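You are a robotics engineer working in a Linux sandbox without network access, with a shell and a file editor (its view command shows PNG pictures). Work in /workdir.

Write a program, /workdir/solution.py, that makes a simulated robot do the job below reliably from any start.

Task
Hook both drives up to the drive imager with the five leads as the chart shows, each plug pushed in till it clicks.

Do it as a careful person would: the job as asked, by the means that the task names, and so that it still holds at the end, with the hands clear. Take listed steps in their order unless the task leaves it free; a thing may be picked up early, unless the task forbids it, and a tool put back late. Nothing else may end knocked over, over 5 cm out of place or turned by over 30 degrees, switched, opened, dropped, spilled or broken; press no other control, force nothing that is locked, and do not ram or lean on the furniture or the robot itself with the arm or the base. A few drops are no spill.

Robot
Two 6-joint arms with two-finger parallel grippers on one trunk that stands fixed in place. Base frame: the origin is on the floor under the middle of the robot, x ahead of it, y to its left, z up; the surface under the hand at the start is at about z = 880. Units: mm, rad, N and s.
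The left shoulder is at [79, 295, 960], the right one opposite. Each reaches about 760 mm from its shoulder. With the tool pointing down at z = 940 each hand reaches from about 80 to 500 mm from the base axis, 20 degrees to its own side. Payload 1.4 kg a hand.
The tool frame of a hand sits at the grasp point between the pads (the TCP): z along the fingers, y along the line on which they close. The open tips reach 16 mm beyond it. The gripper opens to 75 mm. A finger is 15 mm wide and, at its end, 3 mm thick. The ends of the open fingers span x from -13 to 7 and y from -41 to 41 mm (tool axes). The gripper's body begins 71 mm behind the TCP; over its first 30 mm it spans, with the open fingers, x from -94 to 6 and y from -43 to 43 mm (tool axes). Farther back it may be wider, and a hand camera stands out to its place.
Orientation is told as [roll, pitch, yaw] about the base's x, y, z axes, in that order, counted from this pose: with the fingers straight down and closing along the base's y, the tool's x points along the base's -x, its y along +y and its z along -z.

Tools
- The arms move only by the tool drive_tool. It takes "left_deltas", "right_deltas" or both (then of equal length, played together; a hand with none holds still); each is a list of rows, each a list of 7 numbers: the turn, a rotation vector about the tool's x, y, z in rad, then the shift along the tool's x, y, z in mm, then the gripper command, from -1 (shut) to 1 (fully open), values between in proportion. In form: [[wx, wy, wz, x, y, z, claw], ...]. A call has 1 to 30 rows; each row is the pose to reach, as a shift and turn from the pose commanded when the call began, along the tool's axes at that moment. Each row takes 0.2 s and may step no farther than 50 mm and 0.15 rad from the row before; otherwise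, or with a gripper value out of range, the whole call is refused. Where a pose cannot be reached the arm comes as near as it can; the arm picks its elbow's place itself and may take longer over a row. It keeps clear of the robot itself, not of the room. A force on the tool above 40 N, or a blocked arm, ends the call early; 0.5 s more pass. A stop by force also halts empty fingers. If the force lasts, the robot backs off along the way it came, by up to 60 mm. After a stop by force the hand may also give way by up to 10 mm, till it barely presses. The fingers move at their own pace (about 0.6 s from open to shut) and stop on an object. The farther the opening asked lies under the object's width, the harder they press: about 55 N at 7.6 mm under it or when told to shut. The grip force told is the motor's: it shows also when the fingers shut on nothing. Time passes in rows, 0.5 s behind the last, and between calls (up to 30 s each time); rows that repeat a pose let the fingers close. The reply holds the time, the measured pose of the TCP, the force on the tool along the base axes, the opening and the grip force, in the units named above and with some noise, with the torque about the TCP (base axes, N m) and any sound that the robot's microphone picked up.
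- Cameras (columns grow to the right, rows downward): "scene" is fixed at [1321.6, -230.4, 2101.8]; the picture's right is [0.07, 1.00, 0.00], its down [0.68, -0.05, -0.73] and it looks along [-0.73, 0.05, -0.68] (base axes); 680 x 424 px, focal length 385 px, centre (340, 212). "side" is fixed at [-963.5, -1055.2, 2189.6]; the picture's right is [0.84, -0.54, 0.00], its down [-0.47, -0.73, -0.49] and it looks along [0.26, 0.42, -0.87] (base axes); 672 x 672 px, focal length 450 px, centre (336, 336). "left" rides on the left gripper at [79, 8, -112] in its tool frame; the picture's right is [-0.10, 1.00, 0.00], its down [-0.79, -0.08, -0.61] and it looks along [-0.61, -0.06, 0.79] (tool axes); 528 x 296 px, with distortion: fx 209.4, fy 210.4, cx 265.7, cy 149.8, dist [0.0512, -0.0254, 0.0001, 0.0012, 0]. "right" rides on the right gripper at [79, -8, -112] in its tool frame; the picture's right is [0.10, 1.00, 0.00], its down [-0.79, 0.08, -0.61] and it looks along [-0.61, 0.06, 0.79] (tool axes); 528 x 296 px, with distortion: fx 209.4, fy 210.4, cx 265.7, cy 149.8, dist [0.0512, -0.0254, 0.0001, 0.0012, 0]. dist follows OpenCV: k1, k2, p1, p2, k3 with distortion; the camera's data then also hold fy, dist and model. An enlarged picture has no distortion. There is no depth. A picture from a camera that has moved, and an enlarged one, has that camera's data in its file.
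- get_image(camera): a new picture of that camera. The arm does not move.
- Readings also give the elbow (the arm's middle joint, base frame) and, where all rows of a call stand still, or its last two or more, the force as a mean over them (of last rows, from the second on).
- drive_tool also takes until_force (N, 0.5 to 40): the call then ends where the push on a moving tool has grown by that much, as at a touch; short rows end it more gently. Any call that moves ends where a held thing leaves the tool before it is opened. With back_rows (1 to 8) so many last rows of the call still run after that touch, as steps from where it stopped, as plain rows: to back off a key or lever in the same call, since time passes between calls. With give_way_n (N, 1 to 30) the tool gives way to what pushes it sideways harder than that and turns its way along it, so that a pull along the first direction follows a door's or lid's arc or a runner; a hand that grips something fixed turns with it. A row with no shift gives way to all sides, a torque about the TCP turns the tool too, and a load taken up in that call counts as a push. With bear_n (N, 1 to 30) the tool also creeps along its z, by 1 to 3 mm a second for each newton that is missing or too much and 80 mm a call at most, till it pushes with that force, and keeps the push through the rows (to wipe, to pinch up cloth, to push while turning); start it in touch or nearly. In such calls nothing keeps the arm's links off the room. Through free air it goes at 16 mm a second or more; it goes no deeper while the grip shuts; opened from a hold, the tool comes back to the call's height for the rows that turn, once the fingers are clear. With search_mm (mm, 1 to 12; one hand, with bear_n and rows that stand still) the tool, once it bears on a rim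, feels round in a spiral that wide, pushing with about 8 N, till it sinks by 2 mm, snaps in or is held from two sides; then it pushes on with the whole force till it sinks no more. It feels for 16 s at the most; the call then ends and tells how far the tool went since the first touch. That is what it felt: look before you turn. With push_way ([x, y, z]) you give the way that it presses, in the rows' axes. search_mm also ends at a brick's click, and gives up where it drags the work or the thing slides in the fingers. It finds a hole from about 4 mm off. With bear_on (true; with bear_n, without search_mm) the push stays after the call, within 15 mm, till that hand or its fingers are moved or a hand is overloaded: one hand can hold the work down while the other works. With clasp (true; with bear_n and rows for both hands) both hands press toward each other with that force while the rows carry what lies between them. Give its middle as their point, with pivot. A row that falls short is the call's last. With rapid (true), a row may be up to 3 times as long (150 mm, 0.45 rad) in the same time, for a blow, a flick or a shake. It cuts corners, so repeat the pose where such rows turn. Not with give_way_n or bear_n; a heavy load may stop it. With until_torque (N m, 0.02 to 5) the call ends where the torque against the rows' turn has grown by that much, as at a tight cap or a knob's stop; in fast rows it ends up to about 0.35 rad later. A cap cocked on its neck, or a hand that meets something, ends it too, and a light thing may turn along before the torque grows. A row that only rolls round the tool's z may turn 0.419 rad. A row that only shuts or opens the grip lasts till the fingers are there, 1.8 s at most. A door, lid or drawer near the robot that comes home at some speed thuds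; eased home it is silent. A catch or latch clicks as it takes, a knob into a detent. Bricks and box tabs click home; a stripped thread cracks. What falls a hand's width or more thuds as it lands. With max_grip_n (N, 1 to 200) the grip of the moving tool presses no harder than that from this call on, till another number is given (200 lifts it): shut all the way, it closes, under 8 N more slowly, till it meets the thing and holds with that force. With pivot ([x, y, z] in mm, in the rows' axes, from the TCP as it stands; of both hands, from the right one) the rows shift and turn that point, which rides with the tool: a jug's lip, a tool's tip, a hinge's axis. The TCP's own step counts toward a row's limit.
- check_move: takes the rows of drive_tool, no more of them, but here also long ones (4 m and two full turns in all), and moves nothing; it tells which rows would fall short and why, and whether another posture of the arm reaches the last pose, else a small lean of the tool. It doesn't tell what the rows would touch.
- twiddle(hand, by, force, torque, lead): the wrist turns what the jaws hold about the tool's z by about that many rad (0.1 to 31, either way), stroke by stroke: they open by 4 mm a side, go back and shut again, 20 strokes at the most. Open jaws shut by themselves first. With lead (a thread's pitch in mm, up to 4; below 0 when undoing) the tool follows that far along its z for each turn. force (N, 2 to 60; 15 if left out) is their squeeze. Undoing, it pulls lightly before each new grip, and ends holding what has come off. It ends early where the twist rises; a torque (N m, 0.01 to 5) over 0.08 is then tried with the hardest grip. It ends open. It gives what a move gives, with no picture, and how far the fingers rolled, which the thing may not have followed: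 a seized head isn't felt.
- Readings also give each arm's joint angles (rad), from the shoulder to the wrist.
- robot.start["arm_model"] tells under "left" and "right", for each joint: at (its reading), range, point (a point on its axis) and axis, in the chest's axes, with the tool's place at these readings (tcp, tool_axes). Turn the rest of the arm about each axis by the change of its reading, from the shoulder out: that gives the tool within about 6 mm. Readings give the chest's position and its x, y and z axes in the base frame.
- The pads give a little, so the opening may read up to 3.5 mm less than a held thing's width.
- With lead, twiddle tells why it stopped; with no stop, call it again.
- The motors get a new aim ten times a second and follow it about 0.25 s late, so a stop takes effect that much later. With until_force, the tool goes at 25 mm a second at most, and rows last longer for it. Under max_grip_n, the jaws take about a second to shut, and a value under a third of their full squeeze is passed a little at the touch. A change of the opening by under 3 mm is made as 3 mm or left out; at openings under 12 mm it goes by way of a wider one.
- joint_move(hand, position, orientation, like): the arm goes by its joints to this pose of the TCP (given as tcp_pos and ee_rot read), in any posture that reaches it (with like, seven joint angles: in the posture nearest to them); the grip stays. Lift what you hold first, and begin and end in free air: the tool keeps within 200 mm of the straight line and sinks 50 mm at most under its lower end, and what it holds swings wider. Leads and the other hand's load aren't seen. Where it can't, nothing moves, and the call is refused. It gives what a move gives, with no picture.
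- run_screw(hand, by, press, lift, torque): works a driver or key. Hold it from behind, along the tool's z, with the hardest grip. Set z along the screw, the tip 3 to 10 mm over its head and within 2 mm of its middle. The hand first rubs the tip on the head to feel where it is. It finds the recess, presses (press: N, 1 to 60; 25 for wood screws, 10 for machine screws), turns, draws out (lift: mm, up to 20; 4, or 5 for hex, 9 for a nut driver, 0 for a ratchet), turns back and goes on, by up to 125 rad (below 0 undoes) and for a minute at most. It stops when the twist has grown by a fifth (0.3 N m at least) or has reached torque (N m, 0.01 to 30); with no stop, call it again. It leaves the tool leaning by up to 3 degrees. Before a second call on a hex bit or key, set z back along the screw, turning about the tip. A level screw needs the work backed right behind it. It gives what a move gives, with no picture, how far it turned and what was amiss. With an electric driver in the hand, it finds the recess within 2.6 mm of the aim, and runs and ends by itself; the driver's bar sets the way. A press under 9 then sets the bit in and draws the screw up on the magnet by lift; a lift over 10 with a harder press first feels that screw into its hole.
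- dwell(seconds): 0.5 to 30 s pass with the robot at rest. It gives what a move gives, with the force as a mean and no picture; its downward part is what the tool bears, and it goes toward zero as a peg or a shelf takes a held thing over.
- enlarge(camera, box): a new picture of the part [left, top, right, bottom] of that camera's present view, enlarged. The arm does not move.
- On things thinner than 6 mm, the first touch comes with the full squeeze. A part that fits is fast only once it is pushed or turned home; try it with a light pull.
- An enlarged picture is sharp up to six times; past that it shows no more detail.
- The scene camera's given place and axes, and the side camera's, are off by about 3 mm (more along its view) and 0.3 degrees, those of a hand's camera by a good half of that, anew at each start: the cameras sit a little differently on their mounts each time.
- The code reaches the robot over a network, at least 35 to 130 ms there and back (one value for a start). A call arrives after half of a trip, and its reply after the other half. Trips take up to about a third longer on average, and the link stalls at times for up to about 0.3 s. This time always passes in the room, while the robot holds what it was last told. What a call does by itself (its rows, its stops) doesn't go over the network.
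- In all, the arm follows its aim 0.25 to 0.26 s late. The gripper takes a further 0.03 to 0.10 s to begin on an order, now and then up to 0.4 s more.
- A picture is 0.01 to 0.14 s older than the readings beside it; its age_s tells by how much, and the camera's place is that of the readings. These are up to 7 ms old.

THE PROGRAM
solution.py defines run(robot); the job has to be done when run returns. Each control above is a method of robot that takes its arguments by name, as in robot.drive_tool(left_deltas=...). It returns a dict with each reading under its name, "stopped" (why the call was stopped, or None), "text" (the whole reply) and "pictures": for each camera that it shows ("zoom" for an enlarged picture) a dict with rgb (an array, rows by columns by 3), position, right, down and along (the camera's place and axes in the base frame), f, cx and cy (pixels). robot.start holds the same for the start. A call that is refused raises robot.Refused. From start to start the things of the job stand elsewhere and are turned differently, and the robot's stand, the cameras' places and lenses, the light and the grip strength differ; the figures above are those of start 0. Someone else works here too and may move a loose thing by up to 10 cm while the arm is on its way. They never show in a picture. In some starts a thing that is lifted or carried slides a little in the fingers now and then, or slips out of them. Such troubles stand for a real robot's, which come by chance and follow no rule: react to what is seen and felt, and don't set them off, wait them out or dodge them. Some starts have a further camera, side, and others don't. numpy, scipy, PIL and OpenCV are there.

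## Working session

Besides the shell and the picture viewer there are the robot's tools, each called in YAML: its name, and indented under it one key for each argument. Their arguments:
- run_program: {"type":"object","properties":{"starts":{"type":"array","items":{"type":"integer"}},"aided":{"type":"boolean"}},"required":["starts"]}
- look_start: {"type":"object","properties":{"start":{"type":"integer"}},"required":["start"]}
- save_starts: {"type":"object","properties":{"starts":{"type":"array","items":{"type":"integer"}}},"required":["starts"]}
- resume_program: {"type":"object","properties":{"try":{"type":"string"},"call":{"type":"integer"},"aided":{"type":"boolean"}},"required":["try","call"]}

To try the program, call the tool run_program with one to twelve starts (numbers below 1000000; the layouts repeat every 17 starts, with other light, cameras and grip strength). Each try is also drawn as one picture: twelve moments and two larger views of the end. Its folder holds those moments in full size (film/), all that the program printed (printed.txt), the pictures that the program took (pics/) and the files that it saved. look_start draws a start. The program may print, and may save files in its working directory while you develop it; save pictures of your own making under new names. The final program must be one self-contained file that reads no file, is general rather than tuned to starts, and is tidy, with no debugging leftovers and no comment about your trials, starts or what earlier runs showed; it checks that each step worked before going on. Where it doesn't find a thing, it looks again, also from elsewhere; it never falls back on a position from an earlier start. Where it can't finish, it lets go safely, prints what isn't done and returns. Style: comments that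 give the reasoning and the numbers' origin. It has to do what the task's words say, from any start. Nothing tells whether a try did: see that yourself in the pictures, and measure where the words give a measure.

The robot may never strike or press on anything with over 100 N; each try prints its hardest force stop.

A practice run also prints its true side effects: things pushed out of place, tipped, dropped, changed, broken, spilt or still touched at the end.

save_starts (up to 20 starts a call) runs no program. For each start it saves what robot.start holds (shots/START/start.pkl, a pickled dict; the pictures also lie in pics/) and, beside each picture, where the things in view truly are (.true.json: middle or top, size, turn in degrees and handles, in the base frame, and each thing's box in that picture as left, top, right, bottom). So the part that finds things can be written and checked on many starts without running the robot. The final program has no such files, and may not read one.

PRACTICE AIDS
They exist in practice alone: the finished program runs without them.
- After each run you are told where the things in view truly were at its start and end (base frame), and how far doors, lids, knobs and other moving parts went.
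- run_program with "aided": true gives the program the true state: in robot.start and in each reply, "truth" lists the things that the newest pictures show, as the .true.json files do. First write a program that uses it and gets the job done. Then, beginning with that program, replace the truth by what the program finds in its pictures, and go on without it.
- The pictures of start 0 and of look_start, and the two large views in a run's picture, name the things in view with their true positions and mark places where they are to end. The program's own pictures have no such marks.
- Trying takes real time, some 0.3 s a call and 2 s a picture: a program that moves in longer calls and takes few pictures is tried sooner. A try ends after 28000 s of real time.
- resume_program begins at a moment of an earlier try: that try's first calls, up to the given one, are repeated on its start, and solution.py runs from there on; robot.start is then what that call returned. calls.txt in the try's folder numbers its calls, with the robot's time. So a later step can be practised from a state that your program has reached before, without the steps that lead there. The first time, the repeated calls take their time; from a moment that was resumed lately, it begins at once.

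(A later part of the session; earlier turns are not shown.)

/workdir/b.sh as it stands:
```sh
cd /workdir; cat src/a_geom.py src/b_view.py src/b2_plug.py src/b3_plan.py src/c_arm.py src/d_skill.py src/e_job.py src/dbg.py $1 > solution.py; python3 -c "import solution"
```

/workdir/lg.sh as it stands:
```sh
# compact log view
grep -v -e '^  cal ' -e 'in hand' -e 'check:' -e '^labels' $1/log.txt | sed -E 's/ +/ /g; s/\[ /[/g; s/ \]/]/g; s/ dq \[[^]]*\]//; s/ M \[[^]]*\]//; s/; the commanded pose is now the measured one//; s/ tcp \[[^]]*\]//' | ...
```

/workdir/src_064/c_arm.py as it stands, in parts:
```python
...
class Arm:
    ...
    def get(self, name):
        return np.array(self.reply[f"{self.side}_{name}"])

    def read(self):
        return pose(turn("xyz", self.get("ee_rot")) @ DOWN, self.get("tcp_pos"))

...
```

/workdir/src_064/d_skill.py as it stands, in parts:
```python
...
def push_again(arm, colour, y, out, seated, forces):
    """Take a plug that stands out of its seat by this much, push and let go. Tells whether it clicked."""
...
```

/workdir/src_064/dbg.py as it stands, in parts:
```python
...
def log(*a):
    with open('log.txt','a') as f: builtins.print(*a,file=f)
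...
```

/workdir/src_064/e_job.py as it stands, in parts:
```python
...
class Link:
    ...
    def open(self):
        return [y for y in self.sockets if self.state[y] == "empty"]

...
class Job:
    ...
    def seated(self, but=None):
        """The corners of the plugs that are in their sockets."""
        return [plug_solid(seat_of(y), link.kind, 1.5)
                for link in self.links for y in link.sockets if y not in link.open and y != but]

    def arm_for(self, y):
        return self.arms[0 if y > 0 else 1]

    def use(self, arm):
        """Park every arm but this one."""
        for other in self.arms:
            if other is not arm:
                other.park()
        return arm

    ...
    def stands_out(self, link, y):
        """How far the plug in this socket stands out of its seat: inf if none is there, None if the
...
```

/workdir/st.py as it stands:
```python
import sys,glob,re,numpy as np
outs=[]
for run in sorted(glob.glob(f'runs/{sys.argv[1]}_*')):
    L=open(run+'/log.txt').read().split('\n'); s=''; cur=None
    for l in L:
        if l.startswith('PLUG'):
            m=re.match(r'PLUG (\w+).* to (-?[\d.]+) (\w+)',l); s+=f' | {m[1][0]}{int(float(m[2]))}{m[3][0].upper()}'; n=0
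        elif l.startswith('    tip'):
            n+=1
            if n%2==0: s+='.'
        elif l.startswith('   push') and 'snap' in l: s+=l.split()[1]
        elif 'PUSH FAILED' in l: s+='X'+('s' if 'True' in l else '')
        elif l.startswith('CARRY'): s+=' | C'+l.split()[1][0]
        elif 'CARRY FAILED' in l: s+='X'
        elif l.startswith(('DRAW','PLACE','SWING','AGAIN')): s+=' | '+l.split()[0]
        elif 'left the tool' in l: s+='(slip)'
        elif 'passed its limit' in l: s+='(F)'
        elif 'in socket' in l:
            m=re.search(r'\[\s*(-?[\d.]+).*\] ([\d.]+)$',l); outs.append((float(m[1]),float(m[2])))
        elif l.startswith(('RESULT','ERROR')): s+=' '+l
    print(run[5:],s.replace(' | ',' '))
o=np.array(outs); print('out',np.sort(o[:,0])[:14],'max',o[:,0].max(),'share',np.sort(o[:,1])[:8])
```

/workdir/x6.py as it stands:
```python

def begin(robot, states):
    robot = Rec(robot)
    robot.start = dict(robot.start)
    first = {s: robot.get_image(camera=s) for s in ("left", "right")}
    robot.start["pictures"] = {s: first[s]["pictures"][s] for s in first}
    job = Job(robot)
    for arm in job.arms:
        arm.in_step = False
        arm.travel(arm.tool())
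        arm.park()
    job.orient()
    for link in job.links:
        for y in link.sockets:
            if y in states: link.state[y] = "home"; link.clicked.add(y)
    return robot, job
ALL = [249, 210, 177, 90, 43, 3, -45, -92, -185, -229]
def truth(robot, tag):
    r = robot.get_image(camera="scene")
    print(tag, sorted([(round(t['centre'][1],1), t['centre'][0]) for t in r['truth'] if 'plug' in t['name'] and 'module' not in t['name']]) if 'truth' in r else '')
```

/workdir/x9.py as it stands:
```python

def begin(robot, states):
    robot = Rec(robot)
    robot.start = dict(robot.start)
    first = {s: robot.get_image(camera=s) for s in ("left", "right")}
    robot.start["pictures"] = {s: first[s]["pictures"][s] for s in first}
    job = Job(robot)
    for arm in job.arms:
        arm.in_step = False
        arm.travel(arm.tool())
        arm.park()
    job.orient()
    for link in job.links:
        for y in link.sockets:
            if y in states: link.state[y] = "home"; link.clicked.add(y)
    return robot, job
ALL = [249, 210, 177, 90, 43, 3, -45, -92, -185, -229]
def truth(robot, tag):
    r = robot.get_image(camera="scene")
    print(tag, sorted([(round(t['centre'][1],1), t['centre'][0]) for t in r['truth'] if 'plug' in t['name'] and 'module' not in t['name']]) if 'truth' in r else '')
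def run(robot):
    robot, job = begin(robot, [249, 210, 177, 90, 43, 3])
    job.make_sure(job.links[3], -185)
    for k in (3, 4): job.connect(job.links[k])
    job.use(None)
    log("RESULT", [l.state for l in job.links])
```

```bash
cd /workdir && python3 st.py 065; echo; sh lg.sh runs/065_start294 140 | grep -v '^ *short' | awk '/=====.*imager target power/{p=1} p' | head -120
```

```text
065_start272  Cb g177L.32 g3L.26 Cy Cy Cr r43L.26 r210L.18 y90L.26 y249L.32 Cy y-185R..26 y-45R.26 b-92R.26 b-229R.26 RESULT []
065_start273  Cb g177L.32 g3L.32 Cy CrX CrX Cr r43L.32 r210L.26 y90L.32 y249L.18 Cy y-45R.26 y-185R..32 b-92R.26 b-229R..18 RESULT []
065_start274  Cb g3R..26 g177L.26 Cy Cr r43L..18 r210L.18 y90L.26 y249L.32 Cy y-45R.32 y-185R.26 b-92R.26 b-229R.18 RESULT []
065_start276  Cr Cy Cb g3R.26 g177L.32 r43L..26 r210L.18 Cy y90L.32 y249L.32 y-185R.26 y-45R...26 b-92R.18 b-229R.26 RESULT []
065_start277  Cb CgX Cy Cr Cr g3L.X g3L...(F)Xs Cg g177L.26 g3L.26 r43L.26 r210L.26 y90L.32 y249L.26 Cy y-45R.26 y-185R.26 b-92R.32 b-229R.18 RESULT []
065_start278  Cy Cr Cy Cb g177L.26 g3L.26 r43L.26 r210L.26 y90L.32 y249L.32 Cb y-185R..26 y-45R.32 b-92R.18 b-229R.26 RESULT []
065_start279  Cb Cr g177L.32 g3R..26 r43L.18 r210L.18 Cy y90L.32 y249L...32 Cy y-185R.32 y-45R.18 b-92R.18 b-229R.26 RESULT []
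065_start282  Cb g177LX g177L(slip)X Cg g177L.26 g3L.18 Cr r43L.26 r210L.26 Cy y90L.32 y249L.32 Cy Cy Cy y-185R.32 y-45R.32 b-92R.26 b-229R.26 RESULT []
065_start292  Cg Cb g3L..18 g177L.26 Cr r43L.26 r210L.18 Cy y90L.32 y249L.32 Cy y-185R.26 y-45R.26 b-92R.18 b-229R.18 RESULT []
065_start294  Cb Cy CgX CgX CgX CgX CgX Cr g3L.X g3L.X Cg g177L.32 g3L.26 r43L..18 r210L.26 y90L.32 y249L.26 Cy Cy Cy Cy y-185R.18 y-45R.32 b-92R.32 b-229R.18 RESULT []
065_start296  Cb Cr g177L.26 g3R.32 r43L...18 r210L.26 Cy y90L.32 y249L.26 Cy y-185R..26 y-45R.26 b-92R.18 b-229R.18 RESULT []
065_start299  Cb g177L..26 g3R..(F)32 Cr r43L.18 r210L...26 Cy y90L.26 y249L.32 Cy y-45R.26 y-185R...32 b-92R.26 b-229R.18 RESULT []
out [-6.6 -3.5 -3.  -2.2 -1.7 -1.5 -1.5 -1.4 -1.4 -1.3 -1.3 -1.3 -1.3 -1.2] max 0.5 share [0.02 0.08 0.74 0.76 0.76 0.79 0.79 0.8 ]

===== ('imager target power', 'target power')
562 seen blue (-65,-295,1) (-76,-232,4) [300, 300]
567 seen blue (-65,-295,1) (-76,-232,4) [300, 300] | yellow (213,-254,19) (194,-202,22) [300, 0]
CARRY yellow [204.11 -228.7] by right at [114.51 -338.64] longer 150.0 lean 0.0 to -114.0 cost 0 0
calibrate failed
 cord offset [4. -5.] 0.81
578 down right [119.8 -341.6 13.1] [108.1 0.5 -0.1] cmd-read [-1.5 0.5 -17.] F [-1.1 0.7 6.4] w 22.0 0.5 
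579 shut right [119.2 -342.2 13.3] [108.1 0.8 -0.1] cmd-read [-0.9 1.1 -17.2] F [-1.4 1.2 4.7] w 3.2 15.1 
RESYNC [1.53 -0.8 6.18] True
584 laid right [-217.8 -121.4 22.4] [89.9 -0.4 -0.1] cmd-read [-4.1 -0.5 -1.4] F [0.3 0.1 0.5] w 3.2 14.8 
 strands 2 uneven 0.0 over the edge 0
599 seen blue (-76,-232,4) (-65,-295,1) [300, 300] | yellow (-94,-151,-60) (-105,-43,-35) [300, 300]
CARRY yellow [-100.23 -97.4] by right at [-217.03 -130.37] longer 150.0 lean 0.0 to -126.0 cost 0 1
 cord offset [0. 0.] 0.87
609 down right [-217.4 -130.8 15.3] [94. 0. -0.2] cmd-read [-0.9 -0.1 -4.5] F [-1. -0.1 4.9] w 22.1 0.1 
610 shut right [-219.9 -131.4 15.4] [94.1 0.1 0.6] cmd-read [1.6 0.5 -4.4] F [-0.3 -1.7 5.6] w 3.4 12.7 
613 laid right [-219. -132.9 20.9] [89.9 -0.4 -0.2] cmd-read [-3. -1. 0.1] F [0.1 0. 0.] w 3.4 13.2 
 strands 2 uneven 0.0 over the edge 0
628 seen blue (-65,-295,1) (-76,-233,4) [300, 300] | yellow (-85,-92,-53) (-100,-186,-72) [300, 300]
CARRY yellow [-92.83 -139.64] by right at [-217.14 -136.74] longer 150.0 lean 0.0 to -102.0 cost 0 1
 cord offset [0. 1.] 0.84
637 down right [-216. -134. 15.7] [82.2 -0.1 -0.3] cmd-read [-0.8 -1.2 -4.7] F [-1.3 -0.3 5.2] w 22.0 0.3 
638 shut right [-218.6 -134.3 15.3] [81.9 -0. 0.6] cmd-read [1.8 -0.9 -4.2] F [-1.9 0.3 4.8] w 3.2 15.2 
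641 laid right [-221.2 -110.1 21.9] [90. -0.2 0.1] cmd-read [-0.8 0.1 -0.9] F [1.9 1.6 -1.6] w 3.1 14.7 
 strands 2 uneven 0.0 over the edge 0
656 seen blue (-76,-234,5) (-65,-295,1) [300, 300] | yellow (-91,-63,-52) (-102,-167,-73) [300, 300]
CARRY yellow [-97.37 -115.62] by right at [-218.57 -111.96] longer 150.0 lean 0.0 to -138.0 cost 0 2
 cord offset [0. 0.] 0.84
666 down right [-217.2 -112.6 16.] [76. 0.1 -0.1] cmd-read [0.2 -1.3 -7.] F [-2.4 -0.1 6.3] w 22.3 0.4 
667 shut right [-218.7 -112.6 15.7] [75.8 -0.1 0.6] cmd-read [1.7 -1.2 -6.7] F [-2.4 1.3 6.4] w 3.2 14.4 
670 laid right [-221.8 -145.6 23.5] [89.9 -0.2 -0.2] cmd-read [-0.2 -0.4 -2.6] F [-0.5 0.5 0.1] w 3.2 13.8 
 strands 2 uneven 0.0 over the edge 0
685 seen blue (-76,-233,5) (-65,-295,1) [300, 300] | yellow (-97,-92,-47) (-98,-190,-65) [300, 300]
PLUG yellow [-98.5 -190.6 5.3] ypr [-65.4 -1.7 -4.5] to -185.0 right tilt 0.5
RESYNC [-3.64 -2.48 -4.24] True
 hover [-100. -190.4 7.7] ypr [-64.3 0.2 -0.5] 0.9769230769230769
691 down right [-102. -183.9 19.5] [-64.6 -28.7 0.3] cmd-read [-1.1 0. -1.7] F [0.7 -0.1 1.1] w 34.0 0.0 
692 shut right [-103.1 -184.1 19.5] [-64.3 -28.6 -0.2] cmd-read [0. 0.2 -1.6] F [-0.8 -0.4 1.6] w 23.0 52.1 
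 tip [-12.3 3.1 0.4] ypr [-0.2 -0.3 -0.1] miss [3.73 -5.73] aim [0. 0.7]
 tip [-0.4 -0.7 0.5] ypr [0.1 2.2 0.2] miss [-0.6 -0.08] aim [0. 0.7]
 push 18 snap 5.4 [-5.9 -0.3 0.3]
 push 18 None 5.3 [1. 0.7 -2.6]
 PUSH OK
709 seen blue (-66,-295,3) (-76,-235,5) [300, 300] | yellow (-95,-111,14) [300]
PLUG yellow [-95.2 -111.7 5.2] ypr [14.4 -0.2 -1.8] to -45 right tilt 0.5
 hover [-96.9 -111.4 7.4] ypr [15. 0.4 0.1] 0.984375
713 down right [-103.1 -112.2 19.2] [15.1 -28.1 -0.3] cmd-read [0.4 0.9 -1.5] F [-1. -1.1 1.5] w 33.8 0.0 
714 shut right [-102. -111.3 19.6] [15. -28.3 0.1] cmd-read [-0.7 -0. -1.9] F [-0.9 -0.1 -0.3] w 23.0 52.1 
 tip [-12.7 2.3 1.8] ypr [0.4 -1. -1.] miss [3. -4.67] aim [0. 0.7]
 tip [2. -1.1 -0.7] ypr [-0.4 0.6 0.8] miss [-1.17 -0.02] aim [0. 0.7]
 push 18 None 2.8 [-5. -1.6 0.]
 push 26 None 7.1 [-4.4 -1.2 -1.2]
 push 32 snap 8.5 [3. 2.5 -6.5]
 push 18 None 8.6 [-2.9 -1.9 -4.6]
 PUSH OK
===== ('imager target data', 'target data')
740 seen blue (-76,-234,5) (-65,-294,2) [300, 300]
PLUG blue [-76.7 -234.5 5.4] ypr [5.1 -0.3 -2.4] to -92 right tilt 0.5
 hover [-78.1 -234.2 7.6] ypr [6. 0.3 -0.1] 0.9903846153846154
744 down right [-86. -237. 19.1] [5.9 -28.6 -0.2] cmd-read [-0.2 -0.1 -1.5] F [-0.9 0.1 0.8] w 25.2 0.1 
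745 shut right [-86. -236.7 19.1] [5.9 -28.6 -0.2] cmd-read [-0.2 -0.4 -1.5] F [-0.7 0.3 0.6] w 14.0 52.0 
 tip [-13.1 0.1 1.] ypr [-0.6 -0.9 -1.] miss [0.65 -5.39] aim [0. 0.7]
 tip [0.9 -0.7 -0.7] ypr [0.9 0.9 -0.6] miss [-0.74 -0.6] aim [0. 0.7]
 push 18 None 3.0 [-4.2 0.1 -3.5]
 push 26 None 3.1 [-5.5 -1.5 2.6]
 push 32 snap 9.0 [-1.4 1.1 -1.1]
 push 18 None 8.8 [0.5 0.9 0.2]
 PUSH OK
764 seen blue (-69,-254,-51) [300]
PLUG blue [-69. -254.3 5.3] ypr [-52. 1.4 0.9] to -229.0 right tilt 0.5
 hover [-70. -254.1 7.4] ypr [-52.8 1.7 0.] 1.0
768 down right [-77.4 -249.4 19.4] [-53. -27. 0.2] cmd-read [-1.1 -0.3 -1.5] F [-0.4 0.2 -0.1] w 24.5 0.1 
769 shut right [-77.1 -249.6 19.3] [-53. -27.1 0.4] cmd-read [-1.4 -0.1 -1.4] F [-0.2 -0.3 0.8] w 14.0 51.5 
 tip [-13.6 1.7 3.7] ypr [-0.7 -2. -1.1] miss [2.24 -2.97] aim [0. 0.7]
 tip [1.9 0.6 -0.1] ypr [0.5 0.4 0.9] miss [0.5 0.49] aim [0. 0.7]
 push 18 snap 8.0 [0.8 0.3 -1.9]
 push 18 None 8.2 [-7.4 2.5 1.6]
 PUSH OK
 in socket blue -229.0 [0.2 -0.1 0.] ypr [-0.1 -0.9 -0.6] 0.89
 in socket yellow -185.0 [-1.5 -0. 0.] ypr [-1.3 0.8 0.4] 0.82
 in socket yellow -185.0 [-0.6 -0.1 0.1] ypr [-1.2 -0.5 0.2] 0.82
 in socket blue -92 [-0.2 -1. -0.] ypr [1.6 0. 0.4] 0.84
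 in socket yellow -45 [-0.7 -0.1 0.] ypr [-0.5 0.9 0.2] 0.81
 in socket green 3 [-3. 1.5 -0.1] ypr [-0.8 -0.8 -0.8] 0.85
RESYNC [-6.21 4.04 1.] True
 in socket green 3 [0. 0.2 0.] ypr [-0.4 -1.4 -0.2] 0.84
 in socket green 3 [-0. 0.2 -0.] ypr [-0.7 -1.1 -1.1] 0.83
 in socket red 43 [0.1 1. -0.] ypr [-1.5 -0.6 -0.2] 0.85
 in socket yellow 90 [-0.3 0.6 0.] ypr [-0.1 1.3 -0.2] 0.81
 in socket green 177.0 [-0.4 -0.5 -0.] ypr [0.9 1.7 0.3] 0.89
 in socket red 210.0 [-0.2 0.1 0.1] ypr [0.5 -1.2 -0.2] 0.9
 in socket yellow 249.0 [-0.2 0.2 0.1] ypr [0.1 -1.3 -0.1] 0.81
RESULT []
```

```bash
cd /workdir && grep -n 'in socket green\|STOP\|AGAIN' runs/065_start277/log.txt | cut -c1-170; echo; grep -n -B6 -A6 'STOP' runs/065_start299/log.txt | cut -c1-170; ls runs/065_start294
```

```text
158:STOP stopped in row 6 (left hand): the force on the tool passed its limit at 40 N (the readings are from after the stop); the commanded pose is now the measured one
169:   in socket green 3 [-6.6  0.  -0. ] ypr [0.1 0.2 0. ] 0.08
172:   in socket green 3 [-3.5 -0.1  0. ] ypr [-0.3 -0.   0. ] 0.02
412:STOP stopped in row 6 (right hand): the arm was blocked; the commanded pose is now the measured one
452:   in socket green 3 [-0.6  0.7 -0. ] ypr [-0.3 -0.9 -0.8] 0.85
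464:   in socket green 177.0 [-0.5 -0.3 -0. ] ypr [0.2 0.7 0.5] 0.91

73-    in hand [-2.6  1.5 14.1] ypr [179.7 -28.1 179.8] 0.73
74-  cal fit 0.79 [ 0.03  0.23 -0.15  0.62 -0.85 -0.63]
75-  cal fit 0.73 [-0.02 -0.01  0.01  0.06 -0.07 -0.06]
76-    tip [ 2.1  0.1 -0.7] ypr [ 0.1 -0.8 -0.2] miss [-0.   -0.05] aim [-1.4  -1.96] tcp [500.8 -27.8 794.2]
77-   push 18 None 4.1 [-2.4  0.3 -1.6]
78-   push 26 None 6.2 [ 1.5  2.5 -2.1]
79:STOP stopped in row 5 (right hand): the force on the tool passed its limit at 40 N (the readings are from after the stop); the commanded pose is now the measured one
80-   push 32 snap 8.6 [-1.8 -2.  -3.4]
81-   push 18 None 9.4 [-1.5  1.3 -3.5]
82-  PUSH OK
83-RESYNC [-6.61  3.36  2.22] False
84-===== ('source data', 'imager source data')
85-  cal fit 0.86 [-0.25 -0.04  0.3   0.09  0.    0.48]
--
211-    in hand [ 1.1  0.4 11.2] ypr [ 179.1  -28.4 -179. ] 0.9
212-  cal fit 0.83 [ 0.16 -0.22 -0.04 -0.43 -0.74 -0.62]
213-  cal fit 0.7 [-0.03  0.01 -0.01 -0.06 -0.11 -0.03]
214-    tip [ 1.   0.1 -0.1] ypr [ 0.5 -0.1  0.3] miss [0.12 0.01] aim [ 0.33 -0.24] tcp [507.  210.5 797.9]
215-   push 18 None 2.5 [-2.3 -0.7 -0.4]
216-   push 26 None 5.7 [-3.7  1.2  0.4]
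217:STOP stopped in row 6 (left hand): the arm was blocked; the commanded pose is now the measured one
218-   push 32 snap 7.4 [-0.3 -1.6 -5.8]
219-   push 18 None 8.4 [-4.2 -1.2 -3.8]
220-  PUSH OK
221-RESYNC [-4.61 -3.5  -2.81] False
222-===== ('imager target power', 'target power')
223-  cal fit 0.97 [-0.19  0.25 -0.13  0.17  0.01  0.17]
--
292-    in hand [-2.6  1.  15.5] ypr [ 180.   -29.7 -179.8] 0.86
293-  cal fit 0.79 [ 0.13  0.22  0.03  0.48 -0.51 -0.18]
294-  cal fit 0.7 [ 0.   -0.05 -0.02 -0.01  0.03 -0.23]
295-    tip [ 4.3  0.  -1.4] ypr [-0.2  1.7  0.6] miss [-0.19  0.37] aim [-2.26 -2.26] tcp [ 502.7 -220.4  795.4]
296-   push 18 None 5.0 [-4.8 -0.7  2.7]
297-   push 26 None 7.9 [-1.   0.4  0.4]
298:STOP stopped in row 6 (right hand): the arm was blocked; the commanded pose is now the measured one
299-   push 32 snap 10.1 [-0.4  0.4 -4.7]
300-   push 18 None 11.6 [ 0.1  2.3 -1.3]
301-  PUSH OK
302-RESYNC [-3.21  3.14  0.71] False
303-===== ('imager target data', 'target data')
304-  cal fit 0.98 [-0.13  0.1  -0.06  0.28 -0.01 -0.14]
calls.txt
film
film.png
log.txt
pics
plan020.png
plan050.png
plan055.png
plan065.png
plan094.png
plan122.png
plan149.png
plan169.png
plan197.png
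plan217.png
plan222.png
plan232.png
plan262.png
plan295.png
plan300.png
plan310.png
plan343.png
plan348.png
plan358.png
plan388.png
plan414.png
plan447.png
plan477.png
plan508.png
plan533.png
plan562.png
plan567.png
plan599.png
plan628.png
plan656.png
plan685.png
plan709.png
plan740.png
plan764.png
printed.txt
rec.jsonl
solution.py
start.pkl
views.jsonl
```

```bash
cd /workdir && python3 - <<'E'
import glob,re,collections
stops=collections.Counter(); tot=collections.Counter(); low=[]
for f in sorted(glob.glob('runs/0[3-6]*/log.txt')):
    L=open(f).read().split('\n')
    for i,l in enumerate(L):
        m=re.match(r'\s+push (\d+) (\S+) (\S+)',l)
        if m:
            tot[m[1]]+=1
            if L[i-1].startswith('STOP'): stops[m[1], 'force' if 'force' in L[i-1] else 'blocked']+=1
            if m[2]=='snap':
                m2=re.match(r'\s+push (\d+) (\S+) (\S+)',L[i+1])
                tip=[x for x in L[max(0,i-8):i] if ' tip ' in x]
                if m2 and tip:
                    t=float(re.search(r'tip \[\s*(\S+)',tip[-1])[1])
                    low.append((float(m2[3]),float(m[3]),t,m[1],f.split('/')[1],i))
print(tot,stops)
low.sort(); print(len(low))
for x in low[:22]: print(x)
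import numpy as np
print(np.percentile([x[0] for x in low],[1,5,25,50,75,95]))
print(np.percentile([x[0]-x[1] for x in low],[1,5,25,50,75,95,99]))
E
cat runs/065_start294/printed.txt | head; grep -n -B12 'push 18 snap 5.4' runs/065_start294/log.txt | cut -c1-200; grep -n '' runs/065_start294/calls.txt | sed -n '700,720p'
```

```text
Counter({'18': 2442, '26': 793, '32': 298, '38': 19, '44': 8, '8': 1}) Counter({('32', 'blocked'): 193, ('26', 'blocked'): 24, ('32', 'force'): 20, ('38', 'blocked'): 14, ('44', 'blocked'): 5, ('38', 'force'): 4, ('26', 'force'): 3, ('44', 'force'): 2})
856
(5.3, 5.4, -0.4, '18', '065_start294', 419)
(5.7, 5.7, -0.5, '18', '065_start273', 359)
(5.7, 5.8, -0.1, '18', '065_start277', 434)
(5.9, 5.0, -0.2, '18', '040_start52', 397)
(5.9, 5.8, -0.4, '26', '065_start278', 87)
(5.9, 6.0, -0.3, '26', '042_start67', 43)
(6.0, 6.3, -0.7, '18', '052_start211', 309)
(6.0, 6.3, -0.6, '26', '047_start5041', 41)
(6.0, 6.4, 0.1, '26', '042_start84', 378)
(6.1, 5.5, -1.1, '26', '047_start128', 323)
(6.1, 5.9, 0.4, '26', '040_start65', 256)
(6.1, 6.0, -0.6, '26', '040_start51', 320)
(6.1, 6.1, -0.2, '26', '042_start101', 373)
(6.2, 5.9, -0.2, '26', '047_start5065', 333)
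(6.2, 6.1, -0.6, '26', '056_start220', 375)
(6.2, 6.2, 0.7, '26', '052_start209', 181)
(6.2, 6.4, 0.0, '32', '056_start218', 86)
(6.3, 5.8, -0.9, '26', '056_start215', 40)
(6.3, 6.1, -0.1, '26', '052_start224', 493)
(6.3, 6.2, -0.4, '18', '052_start210', 355)
(6.3, 6.3, -0.3, '26', '062_start264', 159)
(6.3, 6.3, 0.1, '26', '056_start223', 71)
[6.055 6.5   7.4   8.    8.6   9.8  ]
[-0.6 -0.4 -0.1  0.1  0.5  1.5  1.8]
All ten plugs are home.
408-    short 2.6 [1.92 1.06] F [ 0.  -0.1  0.1]
409-    short -0.2 [1.09 0.17] F [ 0.7 -0.1  1.1]
410-691    down right [-102.  -183.9   19.5] [-64.6 -28.7   0.3] cmd-read [-1.1  0.  -1.7] dq [ 0  4  2 -3 -3 -3] F [ 0.7 -0.1  1.1] M [-0.01  0.   -0.01] w 34.0 0.0  
411-692    shut right [-103.1 -184.1   19.5] [-64.3 -28.6  -0.2] cmd-read [ 0.   0.2 -1.6] dq [ -1   3   4 -11  -3  -3] F [-0.8 -0.4  1.6] M [-0.04 -0.03 -0.01] w 23.0 52.1  
412-    in hand [-1.1 -0.1 13.8] ypr [-179.6  -28.4  179.8] 0.91
413-  cal fit 0.79 [-0.07  0.32 -0.12  1.39  0.73 -0.82]
414-  cal fit 0.8 [-0.06 -0.01 -0.05  0.08 -0.08  0.05]
415-    tip [-12.3   3.1   0.4] ypr [-0.2 -0.3 -0.1] miss [ 3.73 -5.73] aim [0.  0.7] tcp [ 438.6 -213.1  792.2]
416-    in hand [-0.6 -0.1 13.4] ypr [-179.8  -30.5 -179.9] 0.81
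417-  cal fit 0.83 [ 0.22  0.4  -0.03  1.71  0.09 -1.29]
418-  cal fit 0.81 [-0.07 -0.09 -0.    0.33 -0.26 -0.15]
419-    tip [-0.4 -0.7  0.5] ypr [0.1 2.2 0.2] miss [-0.6  -0.08] aim [0.  0.7] tcp [ 452.5 -218.5  793.7]
420:   push 18 snap 5.4 [-5.9 -0.3  0.3]
700:700 1103.5 s drive_tool
701:701 1105.2 s drive_tool
702:702 1106.0 s drive_tool
703:703 1107.4 s drive_tool
704:704 1109.1 s drive_tool
705:705 1111.1 s drive_tool
706:706 1111.2 s enlarge
707:707 1111.5 s enlarge
708:708 1113.0 s drive_tool
709:709 1113.2 s enlarge
710:710 1118.1 s drive_tool
711:711 1118.2 s enlarge
712:712 1118.7 s enlarge
713:713 1121.1 s drive_tool
714:714 1122.5 s drive_tool
715:715 1123.3 s drive_tool
716:716 1126.0 s drive_tool
717:717 1126.1 s enlarge
718:718 1126.3 s enlarge
719:719 1129.0 s drive_tool
720:720 1129.2 s enlarge
```

View /workdir/runs/065_start294/film.png

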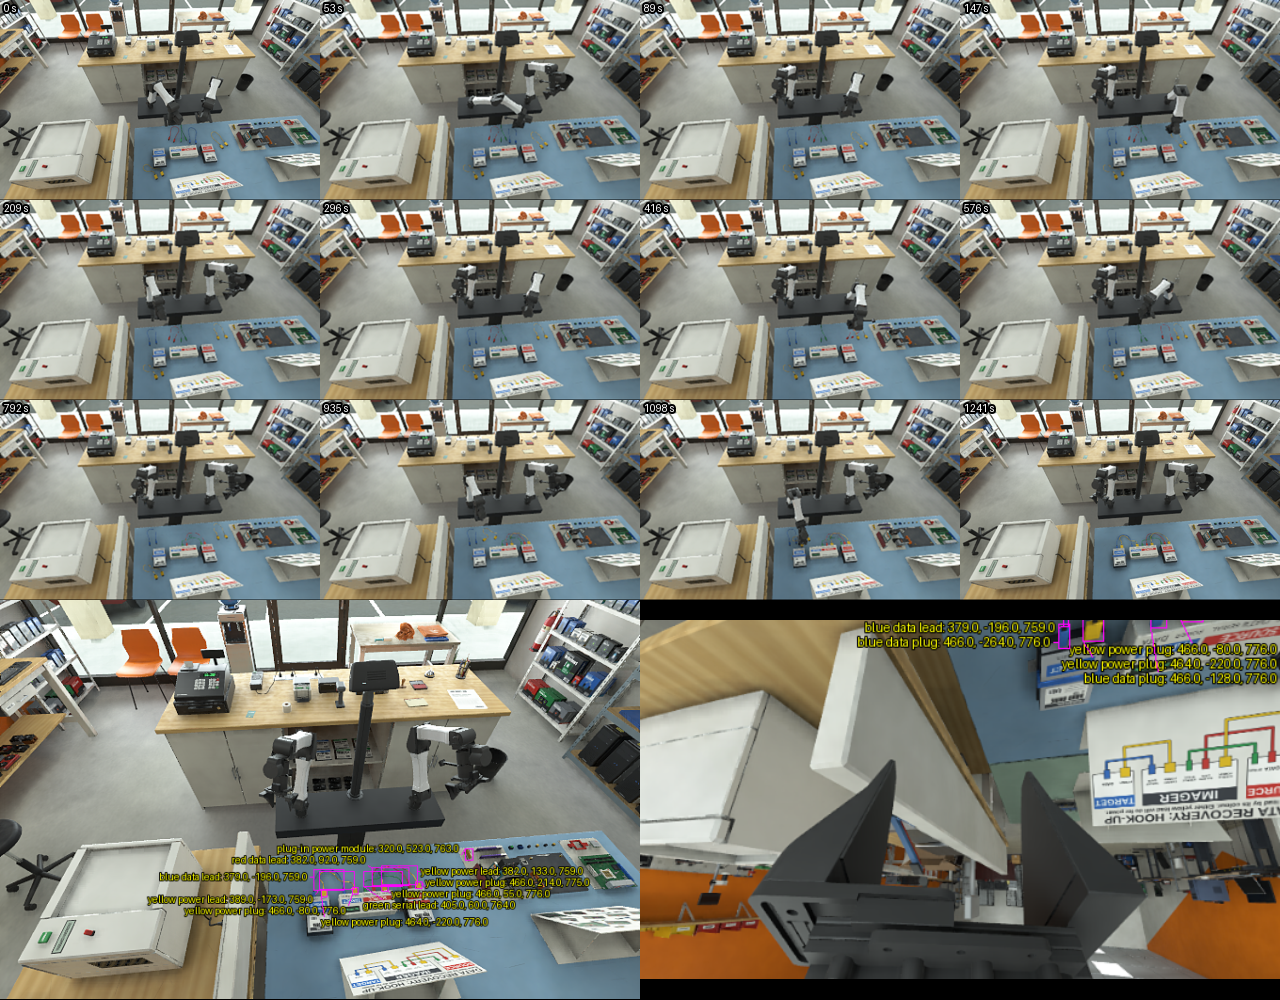

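```bash
cd /workdir && cat > x7b.py <<'E'
def yel(robot, tag):
    r = robot.get_image(camera="scene")
    print(tag, [t for t in r['truth'] if 'yellow power plug' in t['name']][:4] if tag=='first' else '', sorted([(t['centre'][1], t['centre'][0], t['name'][:3]) for t in r['truth'] if 'plug' in t['name'] and 'module' not in t['name']]))
def run(robot):
    robot, job = begin(robot, ALL)
    yel(robot, 'first')
    link = job.links[3]
    for k in range(2):
        out = job.stands_out(link, -185.0)
    print('out', out)
    print('click', push_again(job.arm_for(-185), 'yellow', -185.0, 1.5, job.seated(but=-185.0), (18, 26)))
    job.use(None)
    yel(robot, 'after')
    print(job.stands_out(link, -185.0))
    job.use(None)
E
cat x6.py x7b.py > x9.py && sh b.sh x9.py; tail -2 runs/065_start294/calls.txt
```

```text
822 1237.8 s enlarge
823 1240.8 s drive_tool
```

resume_program:
  try: "065_start294"
  call: 823
  aided: true

```text
start 294: the program ran to its end; ended at 1290 s after 43 calls; force stops 0; side effects: none; picture: runs/066_start294/film.png
truly, at the start (base frame, mm): red data lead middle [304.0, -79.0, 743.0]; red data plug middle [400.0, -95.0, 745.0], turned -115.0 degrees; red data plug middle [375.0, -141.0, 745.0], turned -115.0 degrees; yellow power lead middle [401.0, 318.0, 743.0]; yellow power plug middle [475.0, 380.0, 745.0], turned -67.0 degrees; yellow power plug middle [497.0, 329.0, 745.0], turned -67.0 degrees; green serial lead middle [312.0, -8.0, 768.0]; green serial plug middle [392.0, 18.0, 746.0], turned -42.0 degrees; green serial plug middle [404.0, -30.0, 749.0], turned -15.0 degrees; yellow power lead middle [630.0, -330.0, 743.0]; yellow power plug middle [674.0, -238.0, 745.0], turned -70.0 degrees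; yellow power plug middle [693.0, -291.0, 745.0], turned -70.0 degrees; blue data lead middle [336.0, 96.0, 743.0]; blue data plug middle [432.0, 105.0, 745.0], turned -101.0 degrees; blue data plug middle [421.0, 50.0, 745.0], turned -101.0 degrees; plug-in power module middle [320.0, 523.0, 763.0], turned -90.0 degrees
truly, at the end (base frame, mm): red data lead middle [382.0, 92.0, 759.0]; red data plug middle [466.0, 175.0, 775.0], turned -90.0 degrees; red data plug middle [466.0, 9.0, 776.0], turned -92.0 degrees; yellow power lead middle [382.0, 133.0, 759.0]; yellow power plug middle [466.0, 214.0, 775.0], turned -90.0 degrees; yellow power plug middle [466.0, 55.0, 776.0], turned -90.0 degrees; green serial lead middle [405.0, 60.0, 764.0]; green serial plug middle [466.0, 142.0, 776.0], turned 91.0 degrees; yellow power lead middle [390.0, -173.0, 759.0]; yellow power plug middle [466.0, -80.0, 776.0], turned -90.0 degrees; yellow power plug middle [466.0, -220.0, 776.0], turned -90.0 degrees; blue data lead middle [379.0, -196.0, 759.0]; blue data plug middle [466.0, -128.0, 776.0], turned -88.0 degrees; blue data plug middle [466.0, -264.0, 776.0], turned -90.0 degrees; plug-in power module middle [320.0, 523.0, 763.0], turned -90.0 degrees; slim graphics card middle [465.0, 520.0, 783.0], turned -90.0 degrees
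first [{'name': 'yellow power plug', 'centre': [466.0, 214.0, 775.0], 'size': [24.0, 11.0, 44.0], 'yaw': -90.0, 'tilt': 92, 'foot_top_z': [769.0, 782.0]}, {'name': 'yellow power plug', 'centre': [466.0, 55.0, 776.0], 'size': [24.0, 11.0, 44.0], 'yaw': -90.0, 'tilt': 91, 'foot_top_z': [770.0, 782.0]}, {'name': 'yellow power plug', 'centre': [466.0, -80.0, 776.0], 'size': [24.0, 11.0, 44.0], 'yaw': -91.0, 'tilt': 91, 'foot_top_z': [769.0, 782.0]}, {'name': 'yellow power plug', 'centre': [464.0, -220.0, 776.0], 'size': [24.0, 11.0, 44.0], 'yaw': -92.0, 'tilt': 91, 'foot_top_z': [770.0, 782.0]}] [(-264.0, 466.0, 'blu'), (-220.0, 464.0, 'yel'), (-128.0, 466.0, 'blu'), (-80.0, 466.0, 'yel'), (-32.0, 466.0, 'gre'), (9.0, 466.0, 'red'), (55.0, 466.0, 'yel'), (142.0, 466.0, 'gre'), (175.0, 466.0, 'red'), (214.0, 466.0, 'yel')]
out 1.9619749741926311
click False
after  [(-264.0, 466.0, 'blu'), (-220.0, 466.0, 'yel'), (-128.0, 466.0, 'blu'), (-80.0, 466.0, 'yel'), (-32.0, 466.0, 'gre'), (9.0, 466.0, 'red'), (55.0, 466.0, 'yel'), (142.0, 466.0, 'gre'), (175.0, 466.0, 'red'), (214.0, 466.0, 'yel')]
0.30089500820875514
```

```bash
cd /workdir && grep 'in socket\|push\|tip \|STOP' runs/066_start294/log.txt | cut -c1-150; python3 - <<'E'
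import glob,re
import numpy as np
# final-inspection readings of plugs, per look
a=[]
for f in sorted(glob.glob('runs/06[125]*/log.txt')+glob.glob('runs/056*/log.txt')):
    for l in open(f):
        m=re.match(r'\s+in socket (\w+) (\S+) \[\s*(\S+)\s+(\S+)\s+(\S+?)\s*\] ypr \[\s*(\S+)\s+(\S+)\s+(\S+?)\s*\] (\S+)',l)
        if m and float(m[9])>0.45: a.append((float(m[2]),float(m[3]),float(m[4])))
a=np.array(a)
for y in sorted(set(a[:,0])):
    b=a[a[:,0]==y]; print(y,len(b),b[:,1].mean().round(2),b[:,1].std().round(2),np.sort(b[:,1])[:4], (b[:,1]<-0.7).sum())
E
grep -h AGAIN runs/06[125]*/log.txt runs/056*/log.txt runs/052*/log.txt
```

```text
   in socket yellow -185.0 [-2.  -0.7  0. ] ypr [-1.  -1.1  0.4] 0.75
   in socket yellow -185.0 [-2.  -0.2  0. ] ypr [-1.3 -1.1  0.7] 0.8
   in socket yellow -185.0 [-2.  -0.5 -0. ] ypr [-1.1 -0.9  0.3] 0.76
   in socket yellow -185.0 [-1.9  0.   0. ] ypr [-1.8 -0.8 -0.6] 0.82
    tip [ 6.3  1.1 -0.2] ypr [ 1.9 -2.1  0.7] miss [0.76 2.4 ] aim [0.  0.7] tcp [ 459.7 -217.7  790. ]
   push 18 None 8.9 [-5.6  0.6 -2.9]
   push 26 None 8.9 [-3.4  0.5 -2.8]
   in socket yellow -185.0 [-0.3 -0.7 -0. ] ypr [ 0.1  0.3 -0. ] 0.88
-229.0 40 0.11 0.17 [-0.4 -0.1 -0.1 -0.1] 0
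-185.0 42 -0.39 0.43 [-1.5 -1.3 -1.3 -1.2] 7
-92.0 40 -0.2 0.2 [-0.5 -0.5 -0.5 -0.4] 0
-45.0 43 -0.57 0.32 [-1.4 -1.3 -1.2 -1.1] 10
3.0 50 -0.28 0.73 [-3.  -2.8 -2.2 -1.3] 7
43.0 44 -0.11 0.44 [-1.7 -1.2 -1.2 -1.2] 5
90.0 47 -0.47 0.38 [-1.6 -1.5 -1.5 -1.3] 6
177.0 43 -0.29 0.44 [-1.4 -1.3 -1.2 -1. ] 5
210.0 42 -0.04 0.33 [-1.4 -1.4 -0.3 -0.2] 2
249.0 49 -0.47 0.28 [-0.9 -0.9 -0.9 -0.8] 9
AGAIN red 210.0 1.41660041882046
AGAIN yellow 90 1.5317746435346882
AGAIN green 3 2.291853101208689
AGAIN green 3 1.7526101586476148
AGAIN red 43 1.7146269570590524
AGAIN green 177.0 3.6839603274314676
AGAIN yellow 90 1.6519571368586643
AGAIN yellow 90 3.223068120744431
AGAIN green 3 1.5013005473399152
```

```bash
cd /workdir && python3 - <<'E'
import json
R=[json.loads(l) for l in open('runs/065_start294/rec.jsonl')]
for r in R:
    if 698<=r['n']<=705: print(r['n'], r['call'], r['kw'].get('rapid'), r['r'].get('clock'), r['r'].get('heard'), r['r'].get('right_tcp_pos'))
last=[r for r in R if 698<=r['n']<=705 and r['kw'].get('rapid')][-1]
rows=last['kw']['right_deltas']; print(last['n'], [[round(x,3) for x in r] for r in rows])
open('x9.py','w').write('''
ROW18 = %r
def run(robot):
    def yel(tag):
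        r = robot.get_image(camera="right")
        print(tag, r['right_tcp_pos'], [(t['centre'], t['yaw'], t['tilt']) for t in r['truth'] if 'yellow power plug' in t['name']])
    yel('before')
    for F in (26, 32):
        ramp = list(np.linspace(8, F, 1 + int(np.ceil((F - 8) / 12))))
        r = robot.drive_tool(right_deltas=[[v * (f - 4) / 14 for v in ROW18[:6]] + [-1.0] for f in ramp + ramp[::-1] + [4]], rapid=True)
        print(F, r['stopped'], r.get('heard'))
        yel('after')
''' % rows[1])
E
sh b.sh x9.py; sed -n '698,704p' runs/065_start294/calls.txt
```

```text
698 enlarge None None None None
699 enlarge None None None None
700 drive_tool True 1103.5 snap [457.8, -218.2, 792.9]
701 drive_tool True 1105.2 None [457.7, -217.7, 793.3]
702 drive_tool None 1106.0 None [456.7, -217.3, 792.4]
703 drive_tool None 1107.4 None [456.3, -217.3, 793.6]
704 drive_tool None 1109.1 None [434.8, -217.6, 866.3]
705 drive_tool None 1111.1 None [277.2, -148.5, 997.1]
701 [[-0.009, -0.12, 0.027, -35.849, 3.674, 0.59, -1.0], [-0.03, -0.42, 0.103, -125.517, 8.608, -14.371, -1.0], [-0.03, -0.42, 0.103, -125.517, 8.608, -14.371, -1.0], [-0.009, -0.12, 0.027, -35.849, 3.674, 0.59, -1.0], [0.0, 0.0, 0.0, 0.0, 0.0, 0.0, -1.0]]
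698 1101.4 s enlarge
699 1101.6 s enlarge
700 1103.5 s drive_tool
701 1105.2 s drive_tool
702 1106.0 s drive_tool
703 1107.4 s drive_tool
704 1109.1 s drive_tool
```

resume_program:
  try: "065_start294"
  call: 701
  aided: true

```text
start 294: the program crashed; ended at 1105 s after 1 calls; force stops 0; side effects: wrig power b b is still touched; picture: runs/067_start294/film.png
truly, at the start (base frame, mm): red data lead middle [304.0, -79.0, 743.0]; red data plug middle [400.0, -95.0, 745.0], turned -115.0 degrees; red data plug middle [375.0, -141.0, 745.0], turned -115.0 degrees; yellow power lead middle [401.0, 318.0, 743.0]; yellow power plug middle [475.0, 380.0, 745.0], turned -67.0 degrees; yellow power plug middle [497.0, 329.0, 745.0], turned -67.0 degrees; green serial lead middle [312.0, -8.0, 768.0]; green serial plug middle [392.0, 18.0, 746.0], turned -42.0 degrees; green serial plug middle [404.0, -30.0, 749.0], turned -15.0 degrees; yellow power lead middle [630.0, -330.0, 743.0]; yellow power plug middle [674.0, -238.0, 745.0], turned -70.0 degrees; yellow power plug middle [693.0, -291.0, 745.0], turned -70.0 degrees; blue data lead middle [336.0, 96.0, 743.0]; blue data plug middle [432.0, 105.0, 745.0], turned -101.0 degrees; blue data plug middle [421.0, 50.0, 745.0], turned -101.0 degrees; plug-in power module middle [320.0, 523.0, 763.0], turned -90.0 degrees
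truly, at the end (base frame, mm): red data lead middle [382.0, 92.0, 759.0]; red data plug middle [466.0, 175.0, 775.0], turned -90.0 degrees; red data plug middle [466.0, 9.0, 776.0], turned -92.0 degrees; yellow power lead middle [382.0, 133.0, 759.0]; yellow power plug middle [466.0, 214.0, 775.0], turned -90.0 degrees; yellow power plug middle [466.0, 55.0, 776.0], turned -90.0 degrees; green serial lead middle [405.0, 60.0, 764.0]; green serial plug middle [466.0, 142.0, 776.0], turned 91.0 degrees; green serial plug middle [466.0, -32.0, 776.0], turned 90.0 degrees; yellow power lead middle [377.0, -240.0, 754.0]; yellow power plug middle [383.0, -146.0, 745.0], turned -75.0 degrees; yellow power plug middle [464.0, -220.0, 776.0], turned -90.0 degrees; blue data lead middle [315.0, -307.0, 743.0]; blue data plug middle [401.0, -269.0, 745.0], turned -84.0 degrees; blue data plug middle [412.0, -329.0, 746.0], turned -87.0 degrees; plug-in power module middle [320.0, 523.0, 763.0], turned -90.0 degrees
Traceback (most recent call last):
  File "solution.py", line 2050, in run
    yel('before')
    ~~~^^^^^^^^^^
  File "solution.py", line 2049, in yel
    print(tag, r['right_tcp_pos'], [(t['centre'], t['yaw'], t['tilt']) for t in r['truth'] if 'yellow power plug' in t['name']])
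               ~^^^^^^^^^^^^^^^^^
KeyError: 'right_tcp_pos'
```

```bash
cd /workdir && sed -i "s/print(tag, r\['right_tcp_pos'\], /print(tag, /; s/print(F, r\['stopped'\], r.get('heard'))/print(F, r['stopped'], r.get('heard'), r['right_tcp_pos'])/; s/camera=\"right\"/camera=\"scene\"/" x9.py && sh b.sh x9.py && tail -12 solution.py
```

```text
ROW18 = [-0.02959392198960282, -0.42033636389871315, 0.10321059323505724, -125.51715271886428, 8.608228433544724, -14.371193538493685, -1.0]
def run(robot):
    def yel(tag):
        r = robot.get_image(camera="scene")
        print(tag, [(t['centre'], t['yaw'], t['tilt']) for t in r['truth'] if 'yellow power plug' in t['name']])
    yel('before')
    for F in (26, 32):
        ramp = list(np.linspace(8, F, 1 + int(np.ceil((F - 8) / 12))))
        r = robot.drive_tool(right_deltas=[[v * (f - 4) / 14 for v in ROW18[:6]] + [-1.0] for f in ramp + ramp[::-1] + [4]], rapid=True)
        print(F, r['stopped'], r.get('heard'), r['right_tcp_pos'])
        yel('after')
```

resume_program:
  try: "065_start294"
  call: 701
  aided: true

```text
start 294: the program ran to its end; ended at 1108 s after 5 calls; force stops 2, the hardest at 41 N; side effects: wrig power b b is still touched; picture: runs/068_start294/film.png
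truly, at the start (base frame, mm): red data lead middle [304.0, -79.0, 743.0]; red data plug middle [400.0, -95.0, 745.0], turned -115.0 degrees; red data plug middle [375.0, -141.0, 745.0], turned -115.0 degrees; yellow power lead middle [401.0, 318.0, 743.0]; yellow power plug middle [475.0, 380.0, 745.0], turned -67.0 degrees; yellow power plug middle [497.0, 329.0, 745.0], turned -67.0 degrees; green serial lead middle [312.0, -8.0, 768.0]; green serial plug middle [392.0, 18.0, 746.0], turned -42.0 degrees; green serial plug middle [404.0, -30.0, 749.0], turned -15.0 degrees; yellow power lead middle [630.0, -330.0, 743.0]; yellow power plug middle [674.0, -238.0, 745.0], turned -70.0 degrees; yellow power plug middle [693.0, -291.0, 745.0], turned -70.0 degrees; blue data lead middle [336.0, 96.0, 743.0]; blue data plug middle [432.0, 105.0, 745.0], turned -101.0 degrees; blue data plug middle [421.0, 50.0, 745.0], turned -101.0 degrees; plug-in power module middle [320.0, 523.0, 763.0], turned -90.0 degrees
truly, at the end (base frame, mm): red data lead middle [382.0, 92.0, 759.0]; red data plug middle [466.0, 175.0, 775.0], turned -90.0 degrees; red data plug middle [466.0, 9.0, 776.0], turned -92.0 degrees; yellow power lead middle [382.0, 133.0, 759.0]; yellow power plug middle [466.0, 214.0, 775.0], turned -90.0 degrees; yellow power plug middle [466.0, 55.0, 776.0], turned -90.0 degrees; green serial lead middle [405.0, 60.0, 764.0]; green serial plug middle [466.0, 142.0, 776.0], turned 91.0 degrees; green serial plug middle [466.0, -32.0, 776.0], turned 90.0 degrees; yellow power lead middle [378.0, -240.0, 754.0]; yellow power plug middle [383.0, -146.0, 745.0], turned -75.0 degrees; yellow power plug middle [466.0, -220.0, 776.0], turned -90.0 degrees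; blue data lead middle [315.0, -307.0, 743.0]; blue data plug middle [401.0, -269.0, 745.0], turned -84.0 degrees; blue data plug middle [412.0, -329.0, 746.0], turned -87.0 degrees; plug-in power module middle [320.0, 523.0, 763.0], turned -90.0 degrees
before [([466.0, 214.0, 775.0], -90.0, 92), ([466.0, 55.0, 776.0], -90.0, 91), ([383.0, -146.0, 745.0], -75.0, 90), ([464.0, -220.0, 776.0], -90.0, 90)]
26 stopped in row 5 (right hand): the force on the tool passed its limit at 41 N (the readings are from after the stop); the commanded pose is now the measured one None [458.3, -217.2, 792.4]
after [([466.0, 214.0, 775.0], -90.0, 92), ([466.0, 55.0, 776.0], -90.0, 91), ([383.0, -146.0, 745.0], -75.0, 90), ([466.0, -220.0, 776.0], -90.0, 90)]
32 stopped in row 4 (right hand): the force on the tool passed its limit at 41 N (the readings are from after the stop); the commanded pose is now the measured one None [458.3, -217.0, 792.3]
after [([466.0, 214.0, 775.0], -90.0, 92), ([466.0, 55.0, 776.0], -90.0, 91), ([383.0, -146.0, 745.0], -75.0, 90), ([466.0, -220.0, 776.0], -90.0, 90)]
```

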